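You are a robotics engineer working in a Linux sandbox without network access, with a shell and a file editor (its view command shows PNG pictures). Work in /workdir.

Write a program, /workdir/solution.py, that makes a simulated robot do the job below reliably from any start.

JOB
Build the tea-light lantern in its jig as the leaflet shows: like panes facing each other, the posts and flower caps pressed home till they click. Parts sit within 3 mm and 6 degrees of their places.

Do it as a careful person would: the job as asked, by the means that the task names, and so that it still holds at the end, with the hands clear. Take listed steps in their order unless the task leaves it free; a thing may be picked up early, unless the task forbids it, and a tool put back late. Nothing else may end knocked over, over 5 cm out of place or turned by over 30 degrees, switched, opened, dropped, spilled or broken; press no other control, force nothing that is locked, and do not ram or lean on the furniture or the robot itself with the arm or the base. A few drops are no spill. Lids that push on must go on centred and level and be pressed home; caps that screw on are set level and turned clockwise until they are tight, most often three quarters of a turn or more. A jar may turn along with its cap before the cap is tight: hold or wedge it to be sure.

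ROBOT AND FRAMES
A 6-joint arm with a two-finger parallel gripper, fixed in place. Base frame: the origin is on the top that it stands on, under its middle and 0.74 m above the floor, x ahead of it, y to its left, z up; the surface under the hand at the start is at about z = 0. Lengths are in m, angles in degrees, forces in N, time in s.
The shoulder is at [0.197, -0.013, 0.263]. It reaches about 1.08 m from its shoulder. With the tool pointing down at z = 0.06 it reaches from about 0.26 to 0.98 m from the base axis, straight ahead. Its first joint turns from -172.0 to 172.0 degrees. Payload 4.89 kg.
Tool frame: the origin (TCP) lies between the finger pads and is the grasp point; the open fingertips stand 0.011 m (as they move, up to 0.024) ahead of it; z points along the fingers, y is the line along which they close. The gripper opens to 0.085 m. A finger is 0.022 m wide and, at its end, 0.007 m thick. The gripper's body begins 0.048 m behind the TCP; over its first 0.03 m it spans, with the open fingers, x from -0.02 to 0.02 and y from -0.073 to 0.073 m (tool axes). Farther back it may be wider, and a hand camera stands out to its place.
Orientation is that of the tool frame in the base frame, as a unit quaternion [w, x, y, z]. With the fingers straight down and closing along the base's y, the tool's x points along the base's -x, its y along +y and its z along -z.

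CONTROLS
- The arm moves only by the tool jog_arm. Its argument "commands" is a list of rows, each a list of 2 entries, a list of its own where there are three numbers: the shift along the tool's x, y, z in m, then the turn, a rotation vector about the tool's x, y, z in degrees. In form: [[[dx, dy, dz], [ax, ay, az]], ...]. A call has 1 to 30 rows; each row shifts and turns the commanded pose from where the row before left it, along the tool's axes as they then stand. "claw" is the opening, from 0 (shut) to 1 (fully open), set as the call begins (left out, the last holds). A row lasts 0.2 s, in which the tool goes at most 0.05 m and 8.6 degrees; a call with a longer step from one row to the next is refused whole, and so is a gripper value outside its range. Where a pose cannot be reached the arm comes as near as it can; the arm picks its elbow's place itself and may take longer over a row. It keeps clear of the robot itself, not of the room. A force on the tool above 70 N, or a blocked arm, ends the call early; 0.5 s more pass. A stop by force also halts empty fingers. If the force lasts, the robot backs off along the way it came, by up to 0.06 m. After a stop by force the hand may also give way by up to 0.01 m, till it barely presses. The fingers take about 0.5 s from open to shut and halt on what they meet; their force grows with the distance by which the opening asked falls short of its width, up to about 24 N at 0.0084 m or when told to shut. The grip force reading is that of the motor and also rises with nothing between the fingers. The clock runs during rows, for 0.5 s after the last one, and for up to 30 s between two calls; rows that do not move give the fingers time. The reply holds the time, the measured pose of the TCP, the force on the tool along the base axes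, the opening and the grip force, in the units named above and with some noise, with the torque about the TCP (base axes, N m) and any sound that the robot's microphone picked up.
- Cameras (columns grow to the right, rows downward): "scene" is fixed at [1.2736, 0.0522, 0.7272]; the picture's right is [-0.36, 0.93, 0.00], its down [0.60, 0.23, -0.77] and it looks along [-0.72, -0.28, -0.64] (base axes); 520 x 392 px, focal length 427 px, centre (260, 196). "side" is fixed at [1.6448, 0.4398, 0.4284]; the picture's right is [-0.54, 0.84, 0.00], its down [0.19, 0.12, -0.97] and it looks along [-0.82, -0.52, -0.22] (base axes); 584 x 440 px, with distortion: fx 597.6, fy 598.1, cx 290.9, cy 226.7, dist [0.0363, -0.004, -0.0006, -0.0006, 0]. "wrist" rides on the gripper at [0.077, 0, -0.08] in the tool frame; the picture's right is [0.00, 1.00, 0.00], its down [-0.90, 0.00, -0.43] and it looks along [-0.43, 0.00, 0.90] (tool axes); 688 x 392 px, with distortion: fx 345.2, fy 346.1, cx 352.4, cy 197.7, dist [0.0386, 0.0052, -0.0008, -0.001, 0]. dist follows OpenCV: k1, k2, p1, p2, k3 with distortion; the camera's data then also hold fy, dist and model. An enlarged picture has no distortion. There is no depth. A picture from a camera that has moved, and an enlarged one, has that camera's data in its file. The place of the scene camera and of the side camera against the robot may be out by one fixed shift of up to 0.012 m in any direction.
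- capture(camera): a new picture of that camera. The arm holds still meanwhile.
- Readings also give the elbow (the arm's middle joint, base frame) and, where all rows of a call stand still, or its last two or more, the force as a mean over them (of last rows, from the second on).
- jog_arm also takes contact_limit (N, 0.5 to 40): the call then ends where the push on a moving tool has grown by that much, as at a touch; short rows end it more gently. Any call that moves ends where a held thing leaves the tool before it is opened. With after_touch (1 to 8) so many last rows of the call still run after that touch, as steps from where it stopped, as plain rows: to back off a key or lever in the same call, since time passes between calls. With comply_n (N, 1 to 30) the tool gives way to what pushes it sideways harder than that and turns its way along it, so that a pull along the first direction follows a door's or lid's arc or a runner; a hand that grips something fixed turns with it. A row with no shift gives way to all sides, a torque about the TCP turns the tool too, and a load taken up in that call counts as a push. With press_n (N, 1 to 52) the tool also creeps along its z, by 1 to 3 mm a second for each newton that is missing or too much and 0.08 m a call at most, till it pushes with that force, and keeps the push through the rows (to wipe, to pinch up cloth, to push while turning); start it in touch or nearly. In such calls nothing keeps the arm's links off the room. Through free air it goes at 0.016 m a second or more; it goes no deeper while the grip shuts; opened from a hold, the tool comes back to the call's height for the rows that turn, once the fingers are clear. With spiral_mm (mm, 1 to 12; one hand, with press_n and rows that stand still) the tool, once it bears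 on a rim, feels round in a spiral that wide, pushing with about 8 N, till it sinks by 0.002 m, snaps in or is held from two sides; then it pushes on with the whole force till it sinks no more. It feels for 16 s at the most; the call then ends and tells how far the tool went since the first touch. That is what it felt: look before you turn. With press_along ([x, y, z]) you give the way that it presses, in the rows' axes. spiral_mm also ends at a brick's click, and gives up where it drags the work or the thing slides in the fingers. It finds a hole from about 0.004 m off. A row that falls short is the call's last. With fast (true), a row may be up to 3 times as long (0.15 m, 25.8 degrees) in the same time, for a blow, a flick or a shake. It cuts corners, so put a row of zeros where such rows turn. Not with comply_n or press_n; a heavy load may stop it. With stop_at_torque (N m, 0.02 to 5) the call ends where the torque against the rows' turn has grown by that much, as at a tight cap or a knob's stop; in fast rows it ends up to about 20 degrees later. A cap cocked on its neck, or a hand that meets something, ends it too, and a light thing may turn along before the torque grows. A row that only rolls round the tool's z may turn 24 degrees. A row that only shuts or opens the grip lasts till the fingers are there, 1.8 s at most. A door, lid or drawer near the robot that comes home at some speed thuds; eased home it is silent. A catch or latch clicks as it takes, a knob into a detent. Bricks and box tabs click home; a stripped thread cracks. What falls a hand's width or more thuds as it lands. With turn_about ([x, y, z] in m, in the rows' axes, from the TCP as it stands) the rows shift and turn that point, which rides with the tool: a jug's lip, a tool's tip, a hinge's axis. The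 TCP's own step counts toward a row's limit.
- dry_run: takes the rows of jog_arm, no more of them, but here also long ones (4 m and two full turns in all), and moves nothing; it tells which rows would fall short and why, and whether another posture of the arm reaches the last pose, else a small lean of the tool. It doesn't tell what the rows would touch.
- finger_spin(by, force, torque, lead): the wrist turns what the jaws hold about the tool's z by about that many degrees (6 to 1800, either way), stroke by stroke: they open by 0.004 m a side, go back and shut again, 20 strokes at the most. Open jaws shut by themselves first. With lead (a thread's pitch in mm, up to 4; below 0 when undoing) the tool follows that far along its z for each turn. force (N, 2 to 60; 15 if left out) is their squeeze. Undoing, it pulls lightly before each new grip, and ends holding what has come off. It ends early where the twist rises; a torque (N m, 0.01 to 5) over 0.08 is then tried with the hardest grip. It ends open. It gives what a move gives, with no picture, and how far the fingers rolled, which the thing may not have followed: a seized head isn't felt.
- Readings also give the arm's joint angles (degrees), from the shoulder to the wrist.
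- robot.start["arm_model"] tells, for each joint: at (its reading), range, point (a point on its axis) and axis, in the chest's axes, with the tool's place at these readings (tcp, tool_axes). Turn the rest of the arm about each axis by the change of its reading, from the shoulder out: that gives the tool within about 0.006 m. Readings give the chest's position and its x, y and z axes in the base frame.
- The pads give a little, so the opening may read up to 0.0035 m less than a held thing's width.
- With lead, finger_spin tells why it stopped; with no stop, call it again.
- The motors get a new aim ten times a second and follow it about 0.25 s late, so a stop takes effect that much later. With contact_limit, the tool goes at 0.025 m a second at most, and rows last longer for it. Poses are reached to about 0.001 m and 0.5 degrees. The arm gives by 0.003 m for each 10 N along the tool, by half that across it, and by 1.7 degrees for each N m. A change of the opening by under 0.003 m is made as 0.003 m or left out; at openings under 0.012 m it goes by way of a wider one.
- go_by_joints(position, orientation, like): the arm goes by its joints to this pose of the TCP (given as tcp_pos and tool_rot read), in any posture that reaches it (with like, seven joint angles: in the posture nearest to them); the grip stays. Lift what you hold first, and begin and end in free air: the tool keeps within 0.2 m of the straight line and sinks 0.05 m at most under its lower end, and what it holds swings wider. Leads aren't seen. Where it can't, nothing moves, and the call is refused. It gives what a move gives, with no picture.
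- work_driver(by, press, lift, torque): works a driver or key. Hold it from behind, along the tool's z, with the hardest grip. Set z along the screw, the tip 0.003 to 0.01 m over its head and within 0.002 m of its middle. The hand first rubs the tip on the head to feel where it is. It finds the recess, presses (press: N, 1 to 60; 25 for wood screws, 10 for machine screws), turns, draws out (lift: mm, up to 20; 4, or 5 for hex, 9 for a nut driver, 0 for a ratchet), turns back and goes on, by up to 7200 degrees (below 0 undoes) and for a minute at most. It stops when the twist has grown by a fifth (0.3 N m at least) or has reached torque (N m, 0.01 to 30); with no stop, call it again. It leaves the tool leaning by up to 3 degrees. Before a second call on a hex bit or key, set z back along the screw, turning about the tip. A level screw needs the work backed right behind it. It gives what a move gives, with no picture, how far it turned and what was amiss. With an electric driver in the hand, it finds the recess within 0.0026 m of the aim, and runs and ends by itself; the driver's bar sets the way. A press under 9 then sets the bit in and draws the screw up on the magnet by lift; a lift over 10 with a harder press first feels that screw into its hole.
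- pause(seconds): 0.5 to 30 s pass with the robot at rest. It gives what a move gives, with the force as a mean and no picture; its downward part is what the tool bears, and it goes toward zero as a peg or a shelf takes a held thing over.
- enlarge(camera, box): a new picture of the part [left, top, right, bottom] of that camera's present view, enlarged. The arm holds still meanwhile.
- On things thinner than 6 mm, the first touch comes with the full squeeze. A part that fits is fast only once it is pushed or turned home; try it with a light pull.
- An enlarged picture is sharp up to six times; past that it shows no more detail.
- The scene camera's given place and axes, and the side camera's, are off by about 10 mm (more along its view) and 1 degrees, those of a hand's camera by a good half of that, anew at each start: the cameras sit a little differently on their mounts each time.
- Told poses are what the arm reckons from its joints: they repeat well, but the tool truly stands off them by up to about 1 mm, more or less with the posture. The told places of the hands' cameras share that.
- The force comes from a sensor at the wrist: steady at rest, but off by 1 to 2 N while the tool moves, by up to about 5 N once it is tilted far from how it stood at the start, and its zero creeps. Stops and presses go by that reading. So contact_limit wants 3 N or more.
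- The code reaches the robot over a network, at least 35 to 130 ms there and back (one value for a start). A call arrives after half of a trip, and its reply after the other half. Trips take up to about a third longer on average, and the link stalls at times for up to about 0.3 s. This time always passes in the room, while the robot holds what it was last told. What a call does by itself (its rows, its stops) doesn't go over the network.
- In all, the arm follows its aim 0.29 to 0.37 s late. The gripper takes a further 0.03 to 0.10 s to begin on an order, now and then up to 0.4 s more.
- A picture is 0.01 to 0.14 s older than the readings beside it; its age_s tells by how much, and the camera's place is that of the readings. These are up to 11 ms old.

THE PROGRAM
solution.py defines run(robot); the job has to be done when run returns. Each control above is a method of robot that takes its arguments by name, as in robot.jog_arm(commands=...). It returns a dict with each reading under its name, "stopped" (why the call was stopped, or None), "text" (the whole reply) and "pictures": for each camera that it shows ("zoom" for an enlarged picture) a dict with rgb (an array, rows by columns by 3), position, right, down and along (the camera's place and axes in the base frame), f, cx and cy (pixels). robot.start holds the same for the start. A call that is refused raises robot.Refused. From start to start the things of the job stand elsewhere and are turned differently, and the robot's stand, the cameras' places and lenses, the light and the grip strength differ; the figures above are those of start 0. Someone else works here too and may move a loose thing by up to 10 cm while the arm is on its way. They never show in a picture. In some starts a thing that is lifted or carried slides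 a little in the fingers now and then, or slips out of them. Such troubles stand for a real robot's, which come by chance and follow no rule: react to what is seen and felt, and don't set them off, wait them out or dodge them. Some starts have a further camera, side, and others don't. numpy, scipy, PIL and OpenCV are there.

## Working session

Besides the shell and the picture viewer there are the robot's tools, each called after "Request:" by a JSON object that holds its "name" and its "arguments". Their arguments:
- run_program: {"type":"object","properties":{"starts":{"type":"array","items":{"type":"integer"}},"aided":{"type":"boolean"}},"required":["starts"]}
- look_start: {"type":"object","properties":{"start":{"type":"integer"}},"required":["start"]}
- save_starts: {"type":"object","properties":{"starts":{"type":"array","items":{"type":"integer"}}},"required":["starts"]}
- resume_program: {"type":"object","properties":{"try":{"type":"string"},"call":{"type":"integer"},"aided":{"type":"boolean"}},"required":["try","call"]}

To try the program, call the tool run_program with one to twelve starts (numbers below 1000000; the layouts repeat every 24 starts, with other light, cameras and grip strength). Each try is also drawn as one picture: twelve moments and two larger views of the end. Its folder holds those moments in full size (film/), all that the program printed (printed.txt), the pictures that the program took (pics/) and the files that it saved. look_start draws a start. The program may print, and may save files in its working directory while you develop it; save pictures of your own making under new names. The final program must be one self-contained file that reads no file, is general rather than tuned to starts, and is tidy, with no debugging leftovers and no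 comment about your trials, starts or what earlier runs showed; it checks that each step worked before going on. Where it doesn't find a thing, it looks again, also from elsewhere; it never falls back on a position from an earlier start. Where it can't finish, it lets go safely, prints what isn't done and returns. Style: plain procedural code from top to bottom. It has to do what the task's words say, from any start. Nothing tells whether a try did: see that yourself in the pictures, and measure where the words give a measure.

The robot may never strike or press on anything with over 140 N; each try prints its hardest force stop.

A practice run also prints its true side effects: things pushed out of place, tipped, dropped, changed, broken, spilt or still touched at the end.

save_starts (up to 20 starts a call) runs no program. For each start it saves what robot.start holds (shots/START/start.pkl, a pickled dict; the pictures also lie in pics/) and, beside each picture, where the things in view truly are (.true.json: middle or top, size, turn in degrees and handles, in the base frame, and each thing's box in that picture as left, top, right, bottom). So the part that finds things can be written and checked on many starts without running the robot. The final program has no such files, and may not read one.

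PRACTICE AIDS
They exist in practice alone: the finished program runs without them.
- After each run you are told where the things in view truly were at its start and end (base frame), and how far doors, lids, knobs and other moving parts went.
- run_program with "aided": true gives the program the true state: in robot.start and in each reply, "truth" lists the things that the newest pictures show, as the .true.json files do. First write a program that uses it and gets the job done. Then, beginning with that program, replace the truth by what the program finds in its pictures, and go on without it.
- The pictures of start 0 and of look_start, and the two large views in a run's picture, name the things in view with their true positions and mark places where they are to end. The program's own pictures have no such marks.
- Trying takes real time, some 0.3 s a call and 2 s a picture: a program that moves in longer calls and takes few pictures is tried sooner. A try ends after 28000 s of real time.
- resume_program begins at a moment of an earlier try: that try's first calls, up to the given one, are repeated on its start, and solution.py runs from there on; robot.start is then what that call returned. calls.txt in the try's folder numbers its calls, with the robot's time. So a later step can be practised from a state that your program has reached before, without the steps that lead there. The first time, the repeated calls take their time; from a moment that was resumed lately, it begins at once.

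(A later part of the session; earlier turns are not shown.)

View /workdir/pics/a.png

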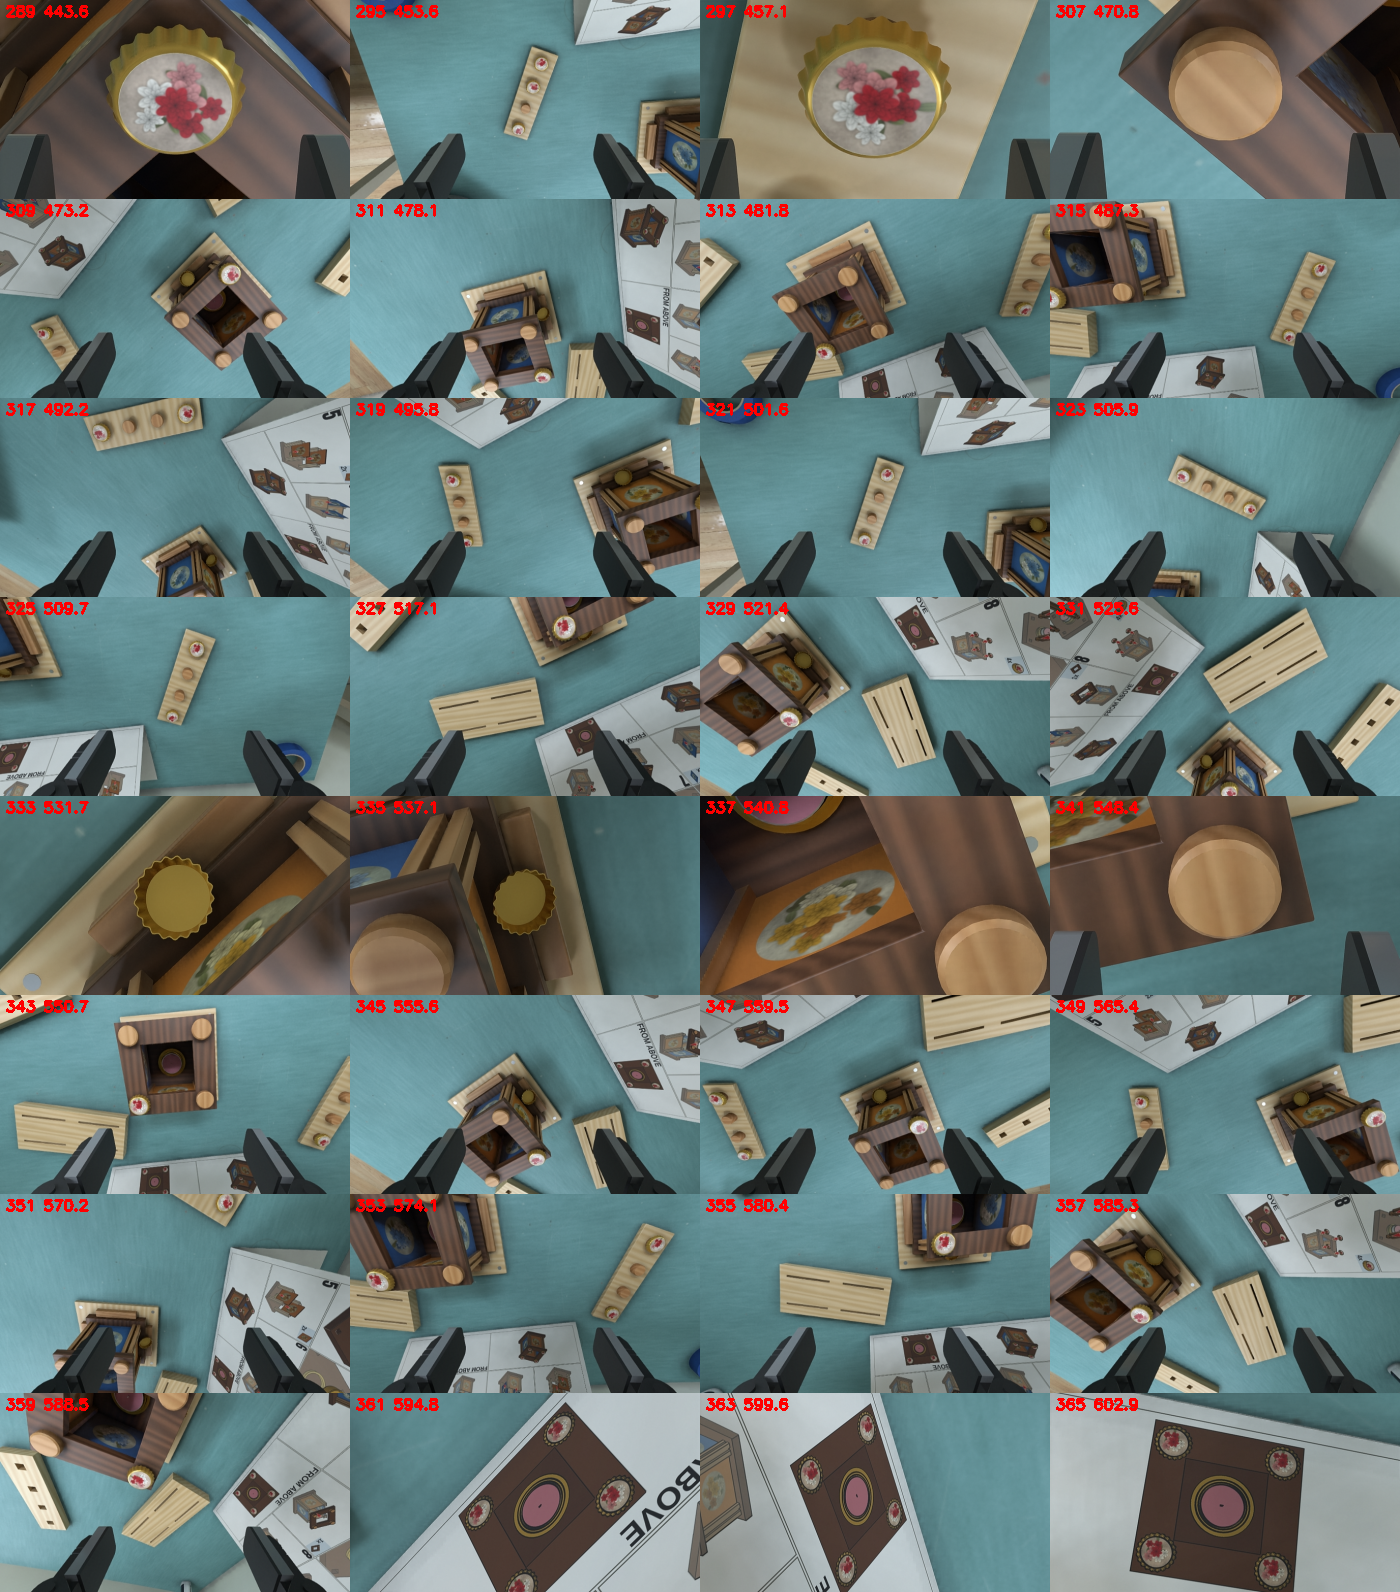

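```bash
cd /workdir; cat src/[0-9]*.py > /tmp/all.py; cmp /tmp/all.py final_c.py && echo same; cp final_c.py solution.py; cat src/60_job.py
```

```text
same


# ---------------------------------------------------------------- holding a part
# A hold is a part together with the tool's pose in its frame.

TILTS = (0, -10, 10, -20, 20, -30, 30, -40, 40)


def holds(part, tilts=TILTS, rests=(np.eye(4),), bother=0, over=None, **changes):
    """The holds at these tilts of the tool on a part that rests in one of these poses, the best first.
    With over, the part is not set in but put down, turned over by that angle. A tilted finger
    holds a flat part with its lower corner."""
    part, result = dict(part, over=over, **changes), []
    tip = fingertip(part["width"])
    for tilt, side in grid(tilts, part["sides"]):
        corner = np.clip(tilt / 3000, -0.006, 0.006) * (part["inset"] < 0.01)
        T = hand((0, side, 0), 0, tilt) @ pose((-corner, 0, part["inset"] - tip))
        T = raised(T, part["low"] - carry(T, grid([-0.011, 0.011], [0], [tip]))[:, 2].min())
        result += [dict(part, tilt=tilt, rest=rest, grip=inverse(rest) @ T,
                        bother=bother + abs(tilt - tilts[0]) / 8 + k / 2) for k, rest in enumerate(rests)]
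    return result


def stray_holds(part):
    """The holds on a part that may lie anyhow. The last of them only move it to where the first can be taken."""
    def lying(height, places, yaws=(0,)):
        return [spin(yaw) @ pose((-z, 0, height), (0, 90, 0)) for z in places for yaw in yaws]

    def on_face(places, yaws):
        return [T @ spin(90) for T in lying(0.0015, places, yaws)]

    kind, slanted, overturned = part["kind"], (-45, -55, -35), [pose(part["size"][3] * UP, (0, 180, 0))]
    if kind in ("cup", "tea light", "cap"):
        high = part["size"][3] - 0.005
        return (holds(part, low=max(part["low"], 0.0015)) + holds(part, bother=2, low=high)
                + holds(part, (-65,), overturned, 0, 120, low=0.001) + holds(part, TILTS, overturned, 10, 0, low=high))
    if kind == "post":
        low = dict(low=0.002, inset=0.009, hover=0.06, lift=0.04)
        best = holds(part, slanted, lying(0.009, (0.07, 0.085, 0.055)), 0, 90, **low)
        anywhere = lying(0.009, (0.05, 0.03, 0.07, 0.01, 0.09), (0, 180))
        return holds(part) + best + holds(part, (0, -25), anywhere, 10, 0, then=best[0], **low)
    if kind == "pane":
        aslant = dict(held_edges=part["outline"], short=0.042, lift=0.04)
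        flat = dict(aslant, width=0.085, low=0.0, inset=0.005, held=(0.9, 3, 10, 10, 0.5, 0.5))
        best = (holds(part, slanted + (-25, -62), on_face([0.08], [0]), **flat)
                + holds(part, (35, 25), on_face([0.08], [180]), 3, **flat)
                + holds(part, slanted, lying(0.0425, [0.08]), low=0.055, held=(3, 0.5, 10, 0.3, 10, 0.5), **aslant))
        on_edge = lying(0.0425, (0.048, 0.025, 0.071), (0, 180)) + overturned + [np.eye(4)]
        others = (holds(part, (0, -25), on_face((0.048, 0.075, 0.02), (0, 180)), 14, 0, then=best[0], **flat)
                  + holds(part, TILTS, on_edge, 14, 0, then=best[0], low=0.062, **aslant))
        return holds(part) + best + others
    return holds(part)


def opening_for(hold):
    return min(FULL_OPENING, hold["width"] + 0.014)


def ways_in(hold, held):
    """Each way round that a held part can be set in: its cost, and the seat turned that way."""
    balls, boxes = hand_balls(opening_for(hold)), obstacles()
    turned = [hold["seat"] @ spin(yaw) for yaw in range(0, 360, hold["turn"])]
    return [(cost(raised(known["foot"] @ T @ inverse(held), hold["short"]), balls, boxes), T) for T in turned]


def choose_hold(options, places):
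    """The easiest of these holds on any of the parts at these poses, and that pose turned to suit it.
    What has been tried on this part already is not readily tried again."""
    choices = []
    for hold in options:
        bother, balls = hold["bother"], hand_balls(opening_for(hold))
        if bother >= min((choice[0] for choice in choices), default=np.inf):
            continue
        if hold["over"] is None:
            bother += min(12, *(choice[0] / 4 for choice in ways_in(hold, inverse(hold["grip"]))))
        for place in places:
            boxes = obstacles(but=place)
            for T in (place @ spin(yaw) for yaw in range(0, 360, hold["turn"])):
                if T[2, :3] @ hold["rest"][2, :3] > 0.5:
                    grasp = T @ hold["grip"]
                    repeats = sum(gap(grasp, old) < 0.012 and angle_between(grasp, old) < 25 for old in now["tried"])
                    effort = cost_from_above(grasp, balls, boxes) + strain(raised(grasp, hold["lift"]))
                    choices.append((bother + 4 * repeats + effort, hold, T))
    hold, T = easiest(choices)
    now["tried"].append(T @ hold["grip"])
    return hold, T


def backed_off(T, distance):
    """A tool pose moved up in the plane of its pads."""
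    return shifted(T, distance * (UP - T[2, 1] * T[:3, 1]))


def approach(hold, place):
    """Go over a part, and measure it if it stands upright. Gives its pose, and whether it is there."""
    travel(backed_off(place @ hold["grip"], hold["hover"]), opening_for(hold))
    if place[2, 2] < 0.995:
        return place, True
    found, share, _ = measure(hold["edges"], place, hold["waiting"])
    return pose((*found[:2, 3], place[2, 3]), np.degrees(np.arctan2(found[1, 0], found[0, 0])) * UP), share > 0.35


def take(hold, place):
    """Lower the fingers round a part, grip it and lift it clear."""
    grasp, by_edges = place @ hold["grip"], hold["width"] > 0.08
    now.update(aim=now["at"], clicked=False)
    move(backed_off(grasp, hold["hover"] - 0.015))
    if move(raised(grasp, -0.004 * by_edges), step=0.005, contact_limit=5):
        height = (now["at"] - grasp)[2, 3]
        if height > 0.002:
            raise Trouble("the fingers met something on their way down")
        grasp = raised(grasp, height + 0.002 * (not by_edges))
        move(grasp)
    move(rest=1, opening=hold["width"] - 0.012 if by_edges else 0)
    if abs(now["width"] - hold["width"]) > min(0.004, hold["width"] / 2):
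        raise Trouble("the fingers did not close on it")
    now["load"] = hold, inverse(grasp) @ place
    move(raised(grasp, 0.025), step=0.01)
    move(raised(grasp, hold["lift"]), step=0.03)


def release():
    hold, now["load"] = now["load"][0], None
    move(rest=1, opening=opening_for(hold))
    move(now["at"] @ pose(-0.02 * UP), within_reach(raised(now["at"] @ pose(-0.02 * UP), hold["hover"] - 0.02)))


def put_down():
    """Set the held part down on a free spot near the jig, where it is easy to take again."""
    (hold, held), boxes, choices = now["load"], obstacles(), []
    balls, over = hand_balls(opening_for(hold), now["load"]), hold["over"] or 0
    height = -lowest(hand((0, 0, 0), 0, hold["tilt"] + over), balls)
    for radius, bearing, heading in grid([0.19, 0.27], range(0, 360, 15), range(0, 360, 30)):
        spot = carry(known["foot"], radius * spin(bearing)[:3, 0])
        T = hand(spot + (height + 0.005) * UP, heading, hold["tilt"] + over)
        later = cost_from_above(T @ held @ hold.get("then", hold)["grip"], hand_balls(opening_for(hold)), boxes)
        crowding = 100 * max(0, 0.12 - distances([spot], boxes)[1:].min())
        choices.append((cost_from_above(T, balls, boxes) + later + crowding, raised(T, 0.015)))
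    goal = easiest_goal(choices, balls)
    if goal is None:
        raise Trouble("there is no place to put it down")
    travel(goal)
    move(raised(goal, -0.015 if over > 90 else -0.023), step=0.004, contact_limit=3)
    now["source"] = now["at"] @ held
    release()


def let_go():
    """Put down what is held, or else open the fingers a little and rise clear."""
    if now["load"]:
        put_down()
    move(rest=1, opening=now["width"] + 0.012)
    move(within_reach(raised(now["at"], np.clip(0.2 - now["at"][2, 3], 0.02, 0.07))))


# ---------------------------------------------------------------- the steps

def colour_at(place):
    pixels = project(seen_in["pane"], carry(place, grid(np.linspace(-0.04, 0.04, 9), [0], [0.093])))
    columns, rows = np.rint(pixels[in_picture(seen_in["pane"], pixels)]).astype(int).T
    return max(("orange", "blue"), key=lambda colour: colour_maps(seen_in["pane"])[colour][rows, columns].sum())


def fetch(part):
    """Take the handiest of the waiting parts. From here on it has a trail, by which it can be found again."""
    kind = part["kind"]
    for _ in range(3):
        locate(kind)
        places = known[kind] @ pose(waiting[kind])
        hold, place = choose_hold(holds(part), [T for T in places if kind != "pane" or colour_at(T) == part["colour"]])
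        found, there = approach(hold, place)
        if there:
            break
    waiting[kind] = waiting[kind][[gap(T, place) > 0.001 for T in places]]
    now.update(source=found, trail=[place[:3, 3]])
    if not there:
        raise Trouble("it is not where it was seen")
    take(hold, found)


def retrieve(part):
    """Find a part that has got away and take it again, unless it turns out to sit on its seat."""
    place, seat = find_stray(part), known["foot"] @ part["seat"]
    now.update(source=place, trail=[place[:3, 3]])
    if gap(place, seat) > part["play"] or place[2, 2] < 0.997:
        hold, place = choose_hold(stray_holds(part), [place])
        found, there = approach(hold, place)
        if not there:
            raise Trouble("it is not where it was seen")
        take(hold, found)


def measure_load(edges, spans):
    """Measure how the part sits in the fingers, where it may have slid or swung. A round part rights
    itself on its seat, so only its place counts."""
    hold, held = now["load"]
    pivot = pose(carry(inverse(held), (fingertip(hold["width"]) - hold["inset"]) * UP))
    believed = now["at"] @ held @ pivot
    found, share, _ = measure(placed(inverse(pivot), edges), believed, spans)
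    if hold["turn"] < 90:
        found[:3, :3] = believed[:3, :3]
    if share > 0.3:
        now["load"] = hold, inverse(now["at"]) @ found @ inverse(pivot)


def measure_lantern():
    """Follow the foot through the play that it has in its jig."""
    foot, share, _ = measure(lantern_edges(), known["foot"], (2, 2, 0, 0, 0, 1))
    if share > 0.3 and gap(foot, known["foot"]) < 0.003:
        known["foot"] = foot


def set_in():
    """Bring the held part over its seat and lower it in, feeling for the way if it lands on an edge."""
    hold = now["load"][0]
    seat, = easiest(ways_in(*now["load"]))

    def tool_at(height):
        return raised(known["foot"] @ seat @ inverse(now["load"][1]), height)

    def height():
        return (inverse(known["foot"] @ seat) @ now["at"] @ now["load"][1])[2, 3]

    for swing in (0, 3.5, 3.5, 3.5):
        travel(tool_at(hold["entry"] + max(0.032, hold["hover"] - 0.015)))
        measure_load(hold.get("held_edges", hold["edges"]), np.maximum(hold["held"], (0, 0, 0, 0, swing, 0)))
        if hold["kind"] == "post":
            measure_load(TIP_EDGES, (0, 0, 0, 0.4, 3.5, 0))
        if now["at"][2, 2] < -0.85:
            measure_lantern()
        now["aim"] = now["at"]
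        move(tool_at(hold["entry"] + 0.008), rest=3)
        now["aim"] = now["at"]
        move(tool_at(hold["entry"] + 0.003), tool_at(max(-0.002, hold["short"] - 0.015)), step=0.005, contact_limit=5)
        for feel in ({}, {}, {"spiral_mm": 2.5}):
            if hold["kind"] != "pane" and height() > hold["short"]:
                move(rest=4, press_n=8, press_along=(-now["at"][2, :3]).tolist(), **feel)
        if height() < hold["short"]:
            return release()
        move(raised(now["at"], hold["entry"] + 0.02 - height()), step=0.01)
    raise Trouble("it would not go in")


def is_seated(part):
    """Look from above whether a part sits on its seat; one that is yet to click stands a little proud."""
    hold, place = choose_hold(holds(part), [raised(known["foot"] @ part["seat"], part["short"])])
    place = raised(place, (0.001 if part["press"] else 0) - part["short"])
    travel(raised(place @ hold["grip"], hold["hover"]), opening_for(hold))
    found, share, view = measure(part.get("seated_edges", part["edges"]), place, part["seated"])
    colour = likeness(view, lies_of(part)[0][1][:1], found[None])[0]
    return share > 0.35 and colour > 0.2 and gap(found, place) < part["play"]


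def press_home(part):
    """Press on a part with the shut fingers until it clicks."""
    place = known["foot"] @ part["seat"]
    top = carry(place, (part["press"] + fingertip(0)) * UP)
    balls, boxes = hand_balls(0), obstacles()
    heading = np.degrees(np.arctan2(-now["at"][0, 1], now["at"][1, 1]))
    T, = easiest((cost(T, balls, boxes), T) for T in (hand(top, heading + turn) for turn in range(0, 360, 30)))
    travel(raised(T, 0.01), 0)
    now["aim"] = now["at"]
    if move(raised(T, 0.005), raised(T, -0.004), step=0.004, contact_limit=4):
        for force in (20, 28, 36):
            move(rest=3, press_n=force)
            if now["clicked"]:
                break
    move(raised(now["at"], 0.04))
    if not now["clicked"]:
        raise Trouble("it did not click home")


def bring_to_seat(part):
    """Get a part onto its seat, from where it waits or from where it has got to."""
    if not now["trail"]:
        fetch(part)
    elif not is_seated(part):
        retrieve(part)
    if now["load"] and now["load"][0]["over"] is not None:
        raise Trouble("it has to be put down and taken anew")
    if now["load"]:
        set_in()
        if not is_seated(part):
            raise Trouble("it does not sit right")


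def install(part):
    """Do one step of the leaflet, trying again from wherever a failed try leaves the part."""
    troubles = []
    now.update(trail=[], tried=[])
    for _ in range(15):
        try:
            if troubles:
                look_round()
                let_go()
            bring_to_seat(part)
            if part["press"]:
                press_home(part)
            built.append(part)
            return
        except (Trouble, now["robot"].Refused) as trouble:
            print(f"The {part['kind']}: {trouble}.")
            troubles.append(str(trouble))
            if troubles[-4:] == [str(trouble)] * 4:
                break
    raise Trouble(f"the {part['kind']} could not be set in")


def run(robot):
    for table in (now, known, seen_in, waiting, built):
        table.clear()
    now.update(robot=robot, load=None, mount=np.eye(4), table={})
    read(robot.start)
    now["aim"] = now["at"]
    waiting.update({kind: SLOTS.get(kind, np.zeros((1, 3))) for kind in PARTS})
    try:
        survey()
        for part in STEPS:
            install(part)
        move(within_reach(raised(now["at"], 0.1)))
        print("The lantern is built.")
    except (Trouble, robot.Refused) as trouble:
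        print(f"Stopped, as {trouble}. Not done: {', '.join(part['kind'] for part in STEPS[len(built):])}.")
    try:
        let_go()
    except (Trouble, robot.Refused):
        if now["load"]:
            move(raised(now["at"], -now["at"][2, 3]), step=0.005, contact_limit=3)
            release()
```

```bash
cd /workdir; cat src/50_look.py; cat runs/060_start150/printed.txt
```

```text
# ---------------------------------------------------------------- looking for things

def wanted():
    """The things that still stand about; the post stand, which others resemble, comes after those."""
    return ["leaflet"] + [kind for kind in reversed(PARTS) if len(waiting[kind])]


def rivals(name):
    """The poses of the jig and of the other stands that were seen from close by, if this is a stand."""
    others = [other for other in STANDS if other != name and other in seen_in]
    return [known[other] for other in ["foot"] + others] if name in STANDS else []


def guess(name):
    """Take a thing's rough place from a new picture of the scene camera."""
    if "scene" not in now:
        now["scene"] = view_of(now["robot"].capture(camera="scene")["pictures"]["scene"])
    region = ((0.45, 0), 0.9) if name == "foot" else (known["foot"][:2, 3], 0.32 if name == "leaflet" else 0.64)
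    T, score = search(now["scene"], *look_of(name), *region, rivals(name))
    if score > 0.5:
        known[name] = T
    return score > 0.5


def viewpoint(target, distance, heading, tilt=0.0):
    T = hand((0, 0, 0), heading, tilt)
    return shifted(T, target - carry(T, LENS_AT + distance * LENS_AXES[:, 2]))


def go_and_look(target, distance, earlier=()):
    """Point the wrist camera down at a point, from well beside the places of any earlier views. Tells if it could."""
    def choice(heading, tilt):
        T = viewpoint(target, distance, heading, tilt)
        sameness = sum(max(0, 1 - gap(T @ pose(LENS_AT), lens(view)) / (0.55 * distance)) for view in earlier)
        return cost(T, balls, boxes) + abs(tilt + 10) / 40 + 8 * sameness, T

    balls, boxes = hand_balls(FULL_OPENING, now["load"]), obstacles()
    goal = easiest_goal([choice(*angles) for angles in grid(range(0, 360, 20), (-20, -10, 0, 15, 30, 45))], balls)
    if goal is not None:
        travel(goal, None if now["load"] else FULL_OPENING)
        now.pop("scene", None)
    return goal is not None


def look_at(name, target, distance, anywhere=False):
    """Look down on a point for a thing, near its believed place or anywhere in view, and note the
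    other things that show well. Tells if it was found."""
    if not go_and_look(target, distance):
        return False
    view = snap()
    for other in dict.fromkeys([name] + wanted()):
        look, period = look_of(other)
        if other != name and other in known and visible(view, look, known[other]) < 0.9:
            continue
        believed = other in known and not (anywhere and other == name)
        region = (known[other][:2, 3], 0.14) if believed else (target, 0.5)
        T, score = search(view, look, period, *region, rivals(other))
        if score > (0.6 if other == name else 0.68) and visible(view, look, T) > (0.75 if other == name else 0.9):
            known[other], seen_in[other] = T, view
            if other in PARTS:
                known[other] = fit([view], edges_of(other), T, (10, 10, 0, 0, 0, 6 * bool(period)))[0]
    return seen_in.get(name) is view


def locate(name):
    """Find a thing with the wrist camera: where it is believed to be, else where the scene camera
    shows it, else from places all over the table. For the leaflet, the scene camera's word will do."""
    def look_closely():
        distance, centre = (0.55, (0, 0.06, 0.12)) if name == "leaflet" else (0.38, (0, 0, 0.03))
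        return look_at(name, carry(known[name], centre), distance)

    if name in known and look_closely():
        return
    spots = [radius * spin(bearing)[:3, 0] for radius, bearing in grid([0.5, 0.8], [0, -35, -70, 35])]
    if guess(name):
        if name == "leaflet":
            return
        spots.insert(0, known[name][:3, 3])
    if not any(look_at(name, spot, 0.5, anywhere=True) and look_closely() for spot in spots):
        raise Trouble(f"the {name} was not found")


def calibrate():
    """Find the foot's exact pose and how the wrist camera sits on its mount. Tells if it could."""
    foot, views = known["foot"], []
    out = np.degrees(np.arctan2(foot[1, 3], foot[0, 3]))
    for heading, aside, distance in ((90, 0, 0.28), (90, 0, 0.17), (0, -0.1, 0.27), (0, 0.1, 0.27), (0, 0, 0.17),
                                     (-90, 0, 0.17), (-90, 0, 0.28)):
        T = viewpoint(carry(foot, FOOT_TOP * UP) + aside * spin(out)[:3, 1], distance, out + heading)
        if cost(T, hand_balls(FULL_OPENING), obstacles()) < 3:
            travel(T)
            views.append(snap(carry(foot, CORNERS + FOOT_TOP * UP), 0.025))
    if not views:
        return False
    foot, share, mount = fit(views, lantern_edges(), foot, (35, 35, 0, 0, 0, 5) + (20, 20, 20, 5, 5, 5))
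    if share >= 0.55:
        known["foot"], now["mount"] = foot, mount
    return share >= 0.55


def look_round():
    """Find what has not been seen from close by, so that the hand can keep clear of it."""
    for name in wanted():
        if name not in seen_in:
            locate(name)


def survey():
    """Find the jig, measure the camera against it, and find everything else."""
    off_the_mast = pose(AXIS) @ spin(max(0, -95 - posture(now["at"])[0])) @ pose(-AXIS) @ now["at"]
    move(*arc(now["at"], raised(off_the_mast, max(0, 0.34 - now["at"][2, 3])), 0))
    for _ in range(3):
        try:
            if guess("foot"):
                for name in wanted():
                    guess(name)
            locate("foot")
            if calibrate():
                seen_in.clear()
                look_round()
                known["foot"] = facing_leaflet(known["foot"])
                return
        except (Trouble, now["robot"].Refused) as trouble:
            print(f"The survey: {trouble}.")
    raise Trouble("the things on the table could not all be found")


def best_stray(part, views, near, hints):
    """How well, from 0 to 1, a part that has got away shows near a point or at some likely poses, and its pose."""
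    def vacant(points):
        apart = np.all(np.linalg.norm(points[:, None] - others, axis=2) > 0.015, 1)
        return apart & (distances(points, boxes).min(0) > -0.003)

    boxes, middle, found = obstacles(), middle_of(part), [(0.0, np.eye(4))]
    others = np.reshape([carry(T, middle) for kind, T in parts_in_place() if kind == part["kind"]], (-1, 3))
    for attitudes, look, edges, spans, turns in lies_of(part):
        look, edges = [(colours, points - middle) for colours, points in look], placed(pose(-middle), edges)
        attitudes = pose(turn=np.array(attitudes))
        likely = [T @ pose(middle) for T in hints
                  if (T[2, 2] > 0.7) == (attitudes[0, 2, 2] > 0.7) or len(attitudes) > 1]
        for T in search_in_space(views, look, attitudes, near, vacant) + likely:
            for turn in turns:
                T, share, _ = fit(views, edges, T @ pose(turn=(0, turn, 0)), spans)
                if vacant(T[None, :3, 3])[0]:
                    found.append((share * likeness_in_all(views, look, T[None])[0], T @ pose(-middle)))
    return max(found, key=lambda entry: entry[0])


def right_way_up(part, views, T):
    """A pane's outline is the same upside down, but its picture is not."""
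    def shade(z):
        points = carry(T @ FACE, grid(np.linspace(-0.012, 0.012, 9), z + np.linspace(-0.004, 0.004, 3), [0]))
        return np.mean([cv2.remap(view["rgb"], np.float32(project(view, points)[None]), None, cv2.INTER_LINEAR)[0]
                        @ part["outline"][0, 15:] for view in views])

    if part["kind"] == "pane" and T[2, 2] < 0.7 and shade(0.008) + shade(0.016) < shade(-0.008) + shade(-0.016):
        return T @ pose(2 * middle_of(part), (0, 180, 0))
    return T


def find_stray(part):
    """Search for a part that has got away: back along its trail, then all over the table. What shows
    from afar is measured from close by."""
    source, lost = now["trail"][0], now["trail"][-1]
    spots = list(np.linspace(lost, source, 1 + int(np.linalg.norm((lost - source)[:2]) / 0.2 + 0.6)) * [1, 1, 0])
    across, boxes = np.arange(-0.6, 0.7, 0.2), obstacles()
    for spot in sorted(known["foot"][:3, 3] + grid(across, across, [0]), key=lambda spot: np.linalg.norm(spot - lost)):
        if np.linalg.norm(spot - spots, axis=1).min() > 0.12 and distances([spot + 0.21 * UP], boxes).min() > 0.05:
            spots.append(spot)
    corners = grid([-1, 1], [-1, 1], [0]) * (0.015 + max(part["size"][0], part["size"][3] / 2))
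    for near in spots[:20]:
        near, hints = near + 0.02 * UP, [now["source"], known["foot"] @ part["seat"]]
        for distance, needed in ((0.38, 0.2), (0.25, 0.36)):
            views = []
            while len(views) < 3 and go_and_look(near, distance, views):
                views.append(snap(near + corners if distance < 0.3 else None))
            score, T = best_stray(part, views, near, hints) if views else (0.0, None)
            if score < needed:
                break
            near, hints = carry(T, middle_of(part)), hints + [T]
        else:
            return right_way_up(part, views, T)
    raise Trouble("it was not found again")
The cup: it slipped out of the fingers.
The cap: it slipped out of the fingers.
The cap: the arm has no free way.
The cap: it was not found again.
The cap: the fingers did not close on it.
The cap: it has to be put down and taken anew.
The cap: it has to be put down and taken anew.
The cap: it does not sit right.
The cap: it was not found again.
The cap: it slipped out of the fingers.
The cap: the fingers met something on their way down.
The cap: the fingers met something on their way down.
The cap: the fingers met something on their way down.
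The cap: the fingers met something on their way down.
Stopped, as the cap could not be set in. Not done: cap, cap, cap.
```

```bash
cd /workdir; cat t53.py; sed -n '300,900p' runs/060_start150/calls.txt | cut -c1-150 | awk 'NR%1==0' | grep -n -v -E 'capture|enlarge' | sed -n '100,330p' | cut -c1-130 | head -240
```

```text
import cv2,numpy as np,json,glob,sys
d=sys.argv[1]; fs=sorted(glob.glob(d+'/pics/*.png'),key=lambda f:int(f.split('/')[-1].split('_')[0]))
calls=[l.split() for l in open(d+'/calls.txt')]; pc=[c for c in calls if c[3] in('capture','enlarge')]
fs=[f for f in fs if not f.split('/')[-1].startswith('000_')]
assert len(fs)==len(pc),(len(fs),len(pc))
lo,hi,cols=int(sys.argv[2]),int(sys.argv[3]),int(sys.argv[4]); step=int(sys.argv[5]) if len(sys.argv)>5 else 1
ims=[]
w=1400//cols
for f,c in list((f,c) for f,c in zip(fs,pc) if lo<=int(c[0])<=hi)[::step]:
    im=cv2.resize(cv2.imread(f),(w,w*392//688),interpolation=cv2.INTER_AREA); cv2.putText(im,c[0]+' '+c[1],(5,16),0,.5,(0,0,255),2); ims.append(im)
while len(ims)%cols: ims.append(ims[0]*0)
cv2.imwrite('pics/a.png',np.vstack([np.hstack(ims[i:i+cols]) for i in range(0,len(ims),cols)]))
175:474 872.7 s dry_run
176:475 875.7 s jog_arm
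178:477 875.9 s dry_run
179:478 875.9 s dry_run
180:479 878.8 s jog_arm
182:481 883.0 s dry_run
183:482 883.2 s dry_run
184:483 889.7 s jog_arm
186:485 894.5 s jog_arm
188:487 898.4 s jog_arm
190:489 910.1 s jog_arm
191:490 911.2 s jog_arm
193:492 914.5 s jog_arm
195:494 915.2 s dry_run
196:495 915.3 s dry_run
197:496 918.4 s jog_arm
199:498 922.7 s jog_arm
200:499 923.8 s jog_arm
201:500 927.8 s jog_arm
203:502 930.4 s jog_arm
205:504 935.3 s jog_arm
207:506 939.0 s jog_arm
209:508 945.0 s jog_arm
211:510 949.8 s jog_arm
213:512 953.5 s jog_arm
215:514 960.1 s jog_arm
217:516 965.0 s jog_arm
219:518 968.7 s jog_arm
221:520 975.6 s jog_arm
223:522 980.5 s jog_arm
225:524 984.1 s jog_arm
227:526 990.8 s jog_arm
229:528 995.7 s jog_arm
231:530 999.9 s jog_arm
233:532 1007.1 s jog_arm
235:534 1011.3 s jog_arm
237:536 1015.0 s jog_arm
239:538 1021.8 s jog_arm
241:540 1026.7 s jog_arm
243:542 1030.4 s jog_arm
245:544 1038.6 s jog_arm
247:546 1043.5 s jog_arm
249:548 1047.3 s jog_arm
251:550 1056.0 s jog_arm
253:552 1059.4 s jog_arm
255:554 1062.7 s jog_arm
257:556 1069.8 s jog_arm
259:558 1074.8 s jog_arm
261:560 1078.0 s jog_arm
263:562 1085.3 s jog_arm
265:564 1090.1 s jog_arm
267:566 1094.4 s jog_arm
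269:568 1102.8 s jog_arm
271:570 1107.7 s jog_arm
273:572 1111.4 s jog_arm
275:574 1120.8 s jog_arm
277:576 1123.6 s jog_arm
279:578 1123.8 s dry_run
280:579 1123.8 s dry_run
281:580 1127.2 s jog_arm
283:582 1131.5 s dry_run
284:583 1131.6 s dry_run
285:584 1137.3 s jog_arm
287:586 1142.2 s jog_arm
289:588 1145.8 s jog_arm
291:590 1153.2 s jog_arm
293:592 1157.1 s jog_arm
295:594 1160.4 s jog_arm
297:596 1169.0 s jog_arm
299:598 1172.2 s jog_arm
301:600 1177.5 s jog_arm
303:602 1186.4 s jog_arm
305:604 1189.6 s jog_arm
307:606 1189.8 s dry_run
308:607 1189.9 s dry_run
309:608 1192.4 s jog_arm
311:610 1196.3 s dry_run
312:611 1196.3 s dry_run
313:612 1200.7 s jog_arm
315:614 1205.5 s jog_arm
317:616 1212.4 s jog_arm
318:617 1214.2 s jog_arm
320:619 1220.7 s jog_arm
322:621 1225.6 s jog_arm
324:623 1229.5 s jog_arm
326:625 1240.0 s jog_arm
327:626 1242.6 s jog_arm
329:628 1250.1 s jog_arm
330:629 1251.8 s jog_arm
332:631 1254.7 s jog_arm
334:633 1265.4 s jog_arm
335:634 1267.5 s jog_arm
337:636 1272.9 s jog_arm
339:638 1276.6 s jog_arm
341:640 1280.7 s dry_run
342:641 1280.8 s dry_run
343:642 1283.9 s jog_arm
344:643 1284.8 s jog_arm
345:644 1286.5 s jog_arm
346:645 1287.6 s jog_arm
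347:646 1288.8 s jog_arm
348:647 1289.8 s jog_arm
349:648 1290.1 s dry_run
350:649 1290.2 s dry_run
351:650 1290.2 s dry_run
352:651 1290.3 s dry_run
353:652 1290.4 s dry_run
354:653 1290.4 s dry_run
355:654 1290.5 s dry_run
356:655 1290.6 s dry_run
357:656 1290.6 s dry_run
358:657 1290.7 s dry_run
359:658 1290.8 s dry_run
360:659 1290.8 s dry_run
361:660 1290.9 s dry_run
362:661 1291.0 s dry_run
363:662 1291.0 s dry_run
364:663 1291.1 s dry_run
365:664 1291.2 s dry_run
366:665 1291.3 s dry_run
367:666 1291.3 s dry_run
368:667 1291.4 s dry_run
369:668 1294.7 s jog_arm
371:670 1297.1 s jog_arm
373:672 1301.4 s jog_arm
375:674 1308.2 s jog_arm
376:675 1309.3 s jog_arm
378:677 1315.5 s jog_arm
380:679 1321.8 s jog_arm
382:681 1326.5 s jog_arm
384:683 1335.6 s jog_arm
385:684 1336.5 s jog_arm
386:685 1338.2 s jog_arm
387:686 1339.4 s jog_arm
388:687 1340.7 s jog_arm
389:688 1341.6 s jog_arm
390:689 1348.3 s jog_arm
391:690 1350.4 s jog_arm
392:691 1351.5 s jog_arm
393:692 1352.6 s jog_arm
394:693 1353.7 s jog_arm
395:694 1354.8 s jog_arm
396:695 1358.8 s jog_arm
398:697 1362.4 s jog_arm
400:699 1367.3 s jog_arm
402:701 1371.2 s jog_arm
404:703 1377.2 s jog_arm
406:705 1382.1 s jog_arm
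408:707 1385.8 s jog_arm
410:709 1389.8 s dry_run
411:710 1393.3 s jog_arm
412:711 1394.2 s jog_arm
413:712 1395.9 s jog_arm
414:713 1397.2 s jog_arm
415:714 1398.5 s jog_arm
416:715 1399.5 s jog_arm
417:716 1400.7 s dry_run
418:717 1400.8 s dry_run
419:718 1405.7 s jog_arm
420:719 1407.2 s jog_arm
421:720 1408.4 s jog_arm
422:721 1409.6 s jog_arm
423:722 1410.7 s jog_arm
424:723 1411.8 s jog_arm
425:724 1412.1 s dry_run
426:725 1415.7 s jog_arm
428:727 1419.1 s jog_arm
430:729 1424.0 s jog_arm
432:731 1427.3 s jog_arm
434:733 1433.4 s jog_arm
436:735 1438.3 s jog_arm
438:737 1442.0 s jog_arm
440:739 1448.1 s jog_arm
442:741 1449.1 s jog_arm
443:742 1450.8 s jog_arm
444:743 1451.9 s jog_arm
445:744 1453.3 s jog_arm
446:745 1454.2 s jog_arm
447:746 1458.3 s jog_arm
450:749 1460.0 s jog_arm
451:750 1461.6 s jog_arm
452:751 1462.7 s jog_arm
453:752 1463.8 s jog_arm
454:753 1467.9 s jog_arm
456:755 1469.3 s jog_arm
457:756 1470.2 s jog_arm
458:757 1473.5 s jog_arm
460:759 1476.0 s jog_arm
462:761 1480.8 s jog_arm
464:763 1484.1 s jog_arm
466:765 1490.5 s jog_arm
468:767 1495.3 s jog_arm
470:769 1499.4 s jog_arm
472:771 1505.5 s jog_arm
474:773 1510.4 s jog_arm
476:775 1514.2 s jog_arm
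478:777 1520.2 s jog_arm
480:779 1525.1 s jog_arm
482:781 1528.8 s jog_arm
484:783 1537.0 s jog_arm
486:785 1541.9 s jog_arm
488:787 1545.6 s jog_arm
490:789 1552.8 s jog_arm
492:791 1557.7 s jog_arm
494:793 1561.3 s jog_arm
496:795 1569.2 s jog_arm
498:797 1574.1 s jog_arm
500:799 1577.8 s jog_arm
502:801 1584.8 s jog_arm
504:803 1589.8 s jog_arm
506:805 1593.6 s jog_arm
508:807 1602.3 s jog_arm
510:809 1607.2 s jog_arm
512:811 1611.1 s jog_arm
514:813 1618.1 s jog_arm
516:815 1621.2 s jog_arm
518:817 1624.4 s jog_arm
520:819 1634.2 s jog_arm
522:821 1639.2 s jog_arm
524:823 1642.5 s jog_arm
526:825 1649.9 s jog_arm
528:827 1654.8 s jog_arm
530:829 1658.4 s jog_arm
532:831 1665.2 s jog_arm
534:833 1668.5 s jog_arm
536:835 1673.7 s jog_arm
538:837 1682.3 s jog_arm
540:839 1686.2 s jog_arm
542:841 1689.4 s jog_arm
544:843 1696.8 s jog_arm
546:845 1699.7 s jog_arm
```

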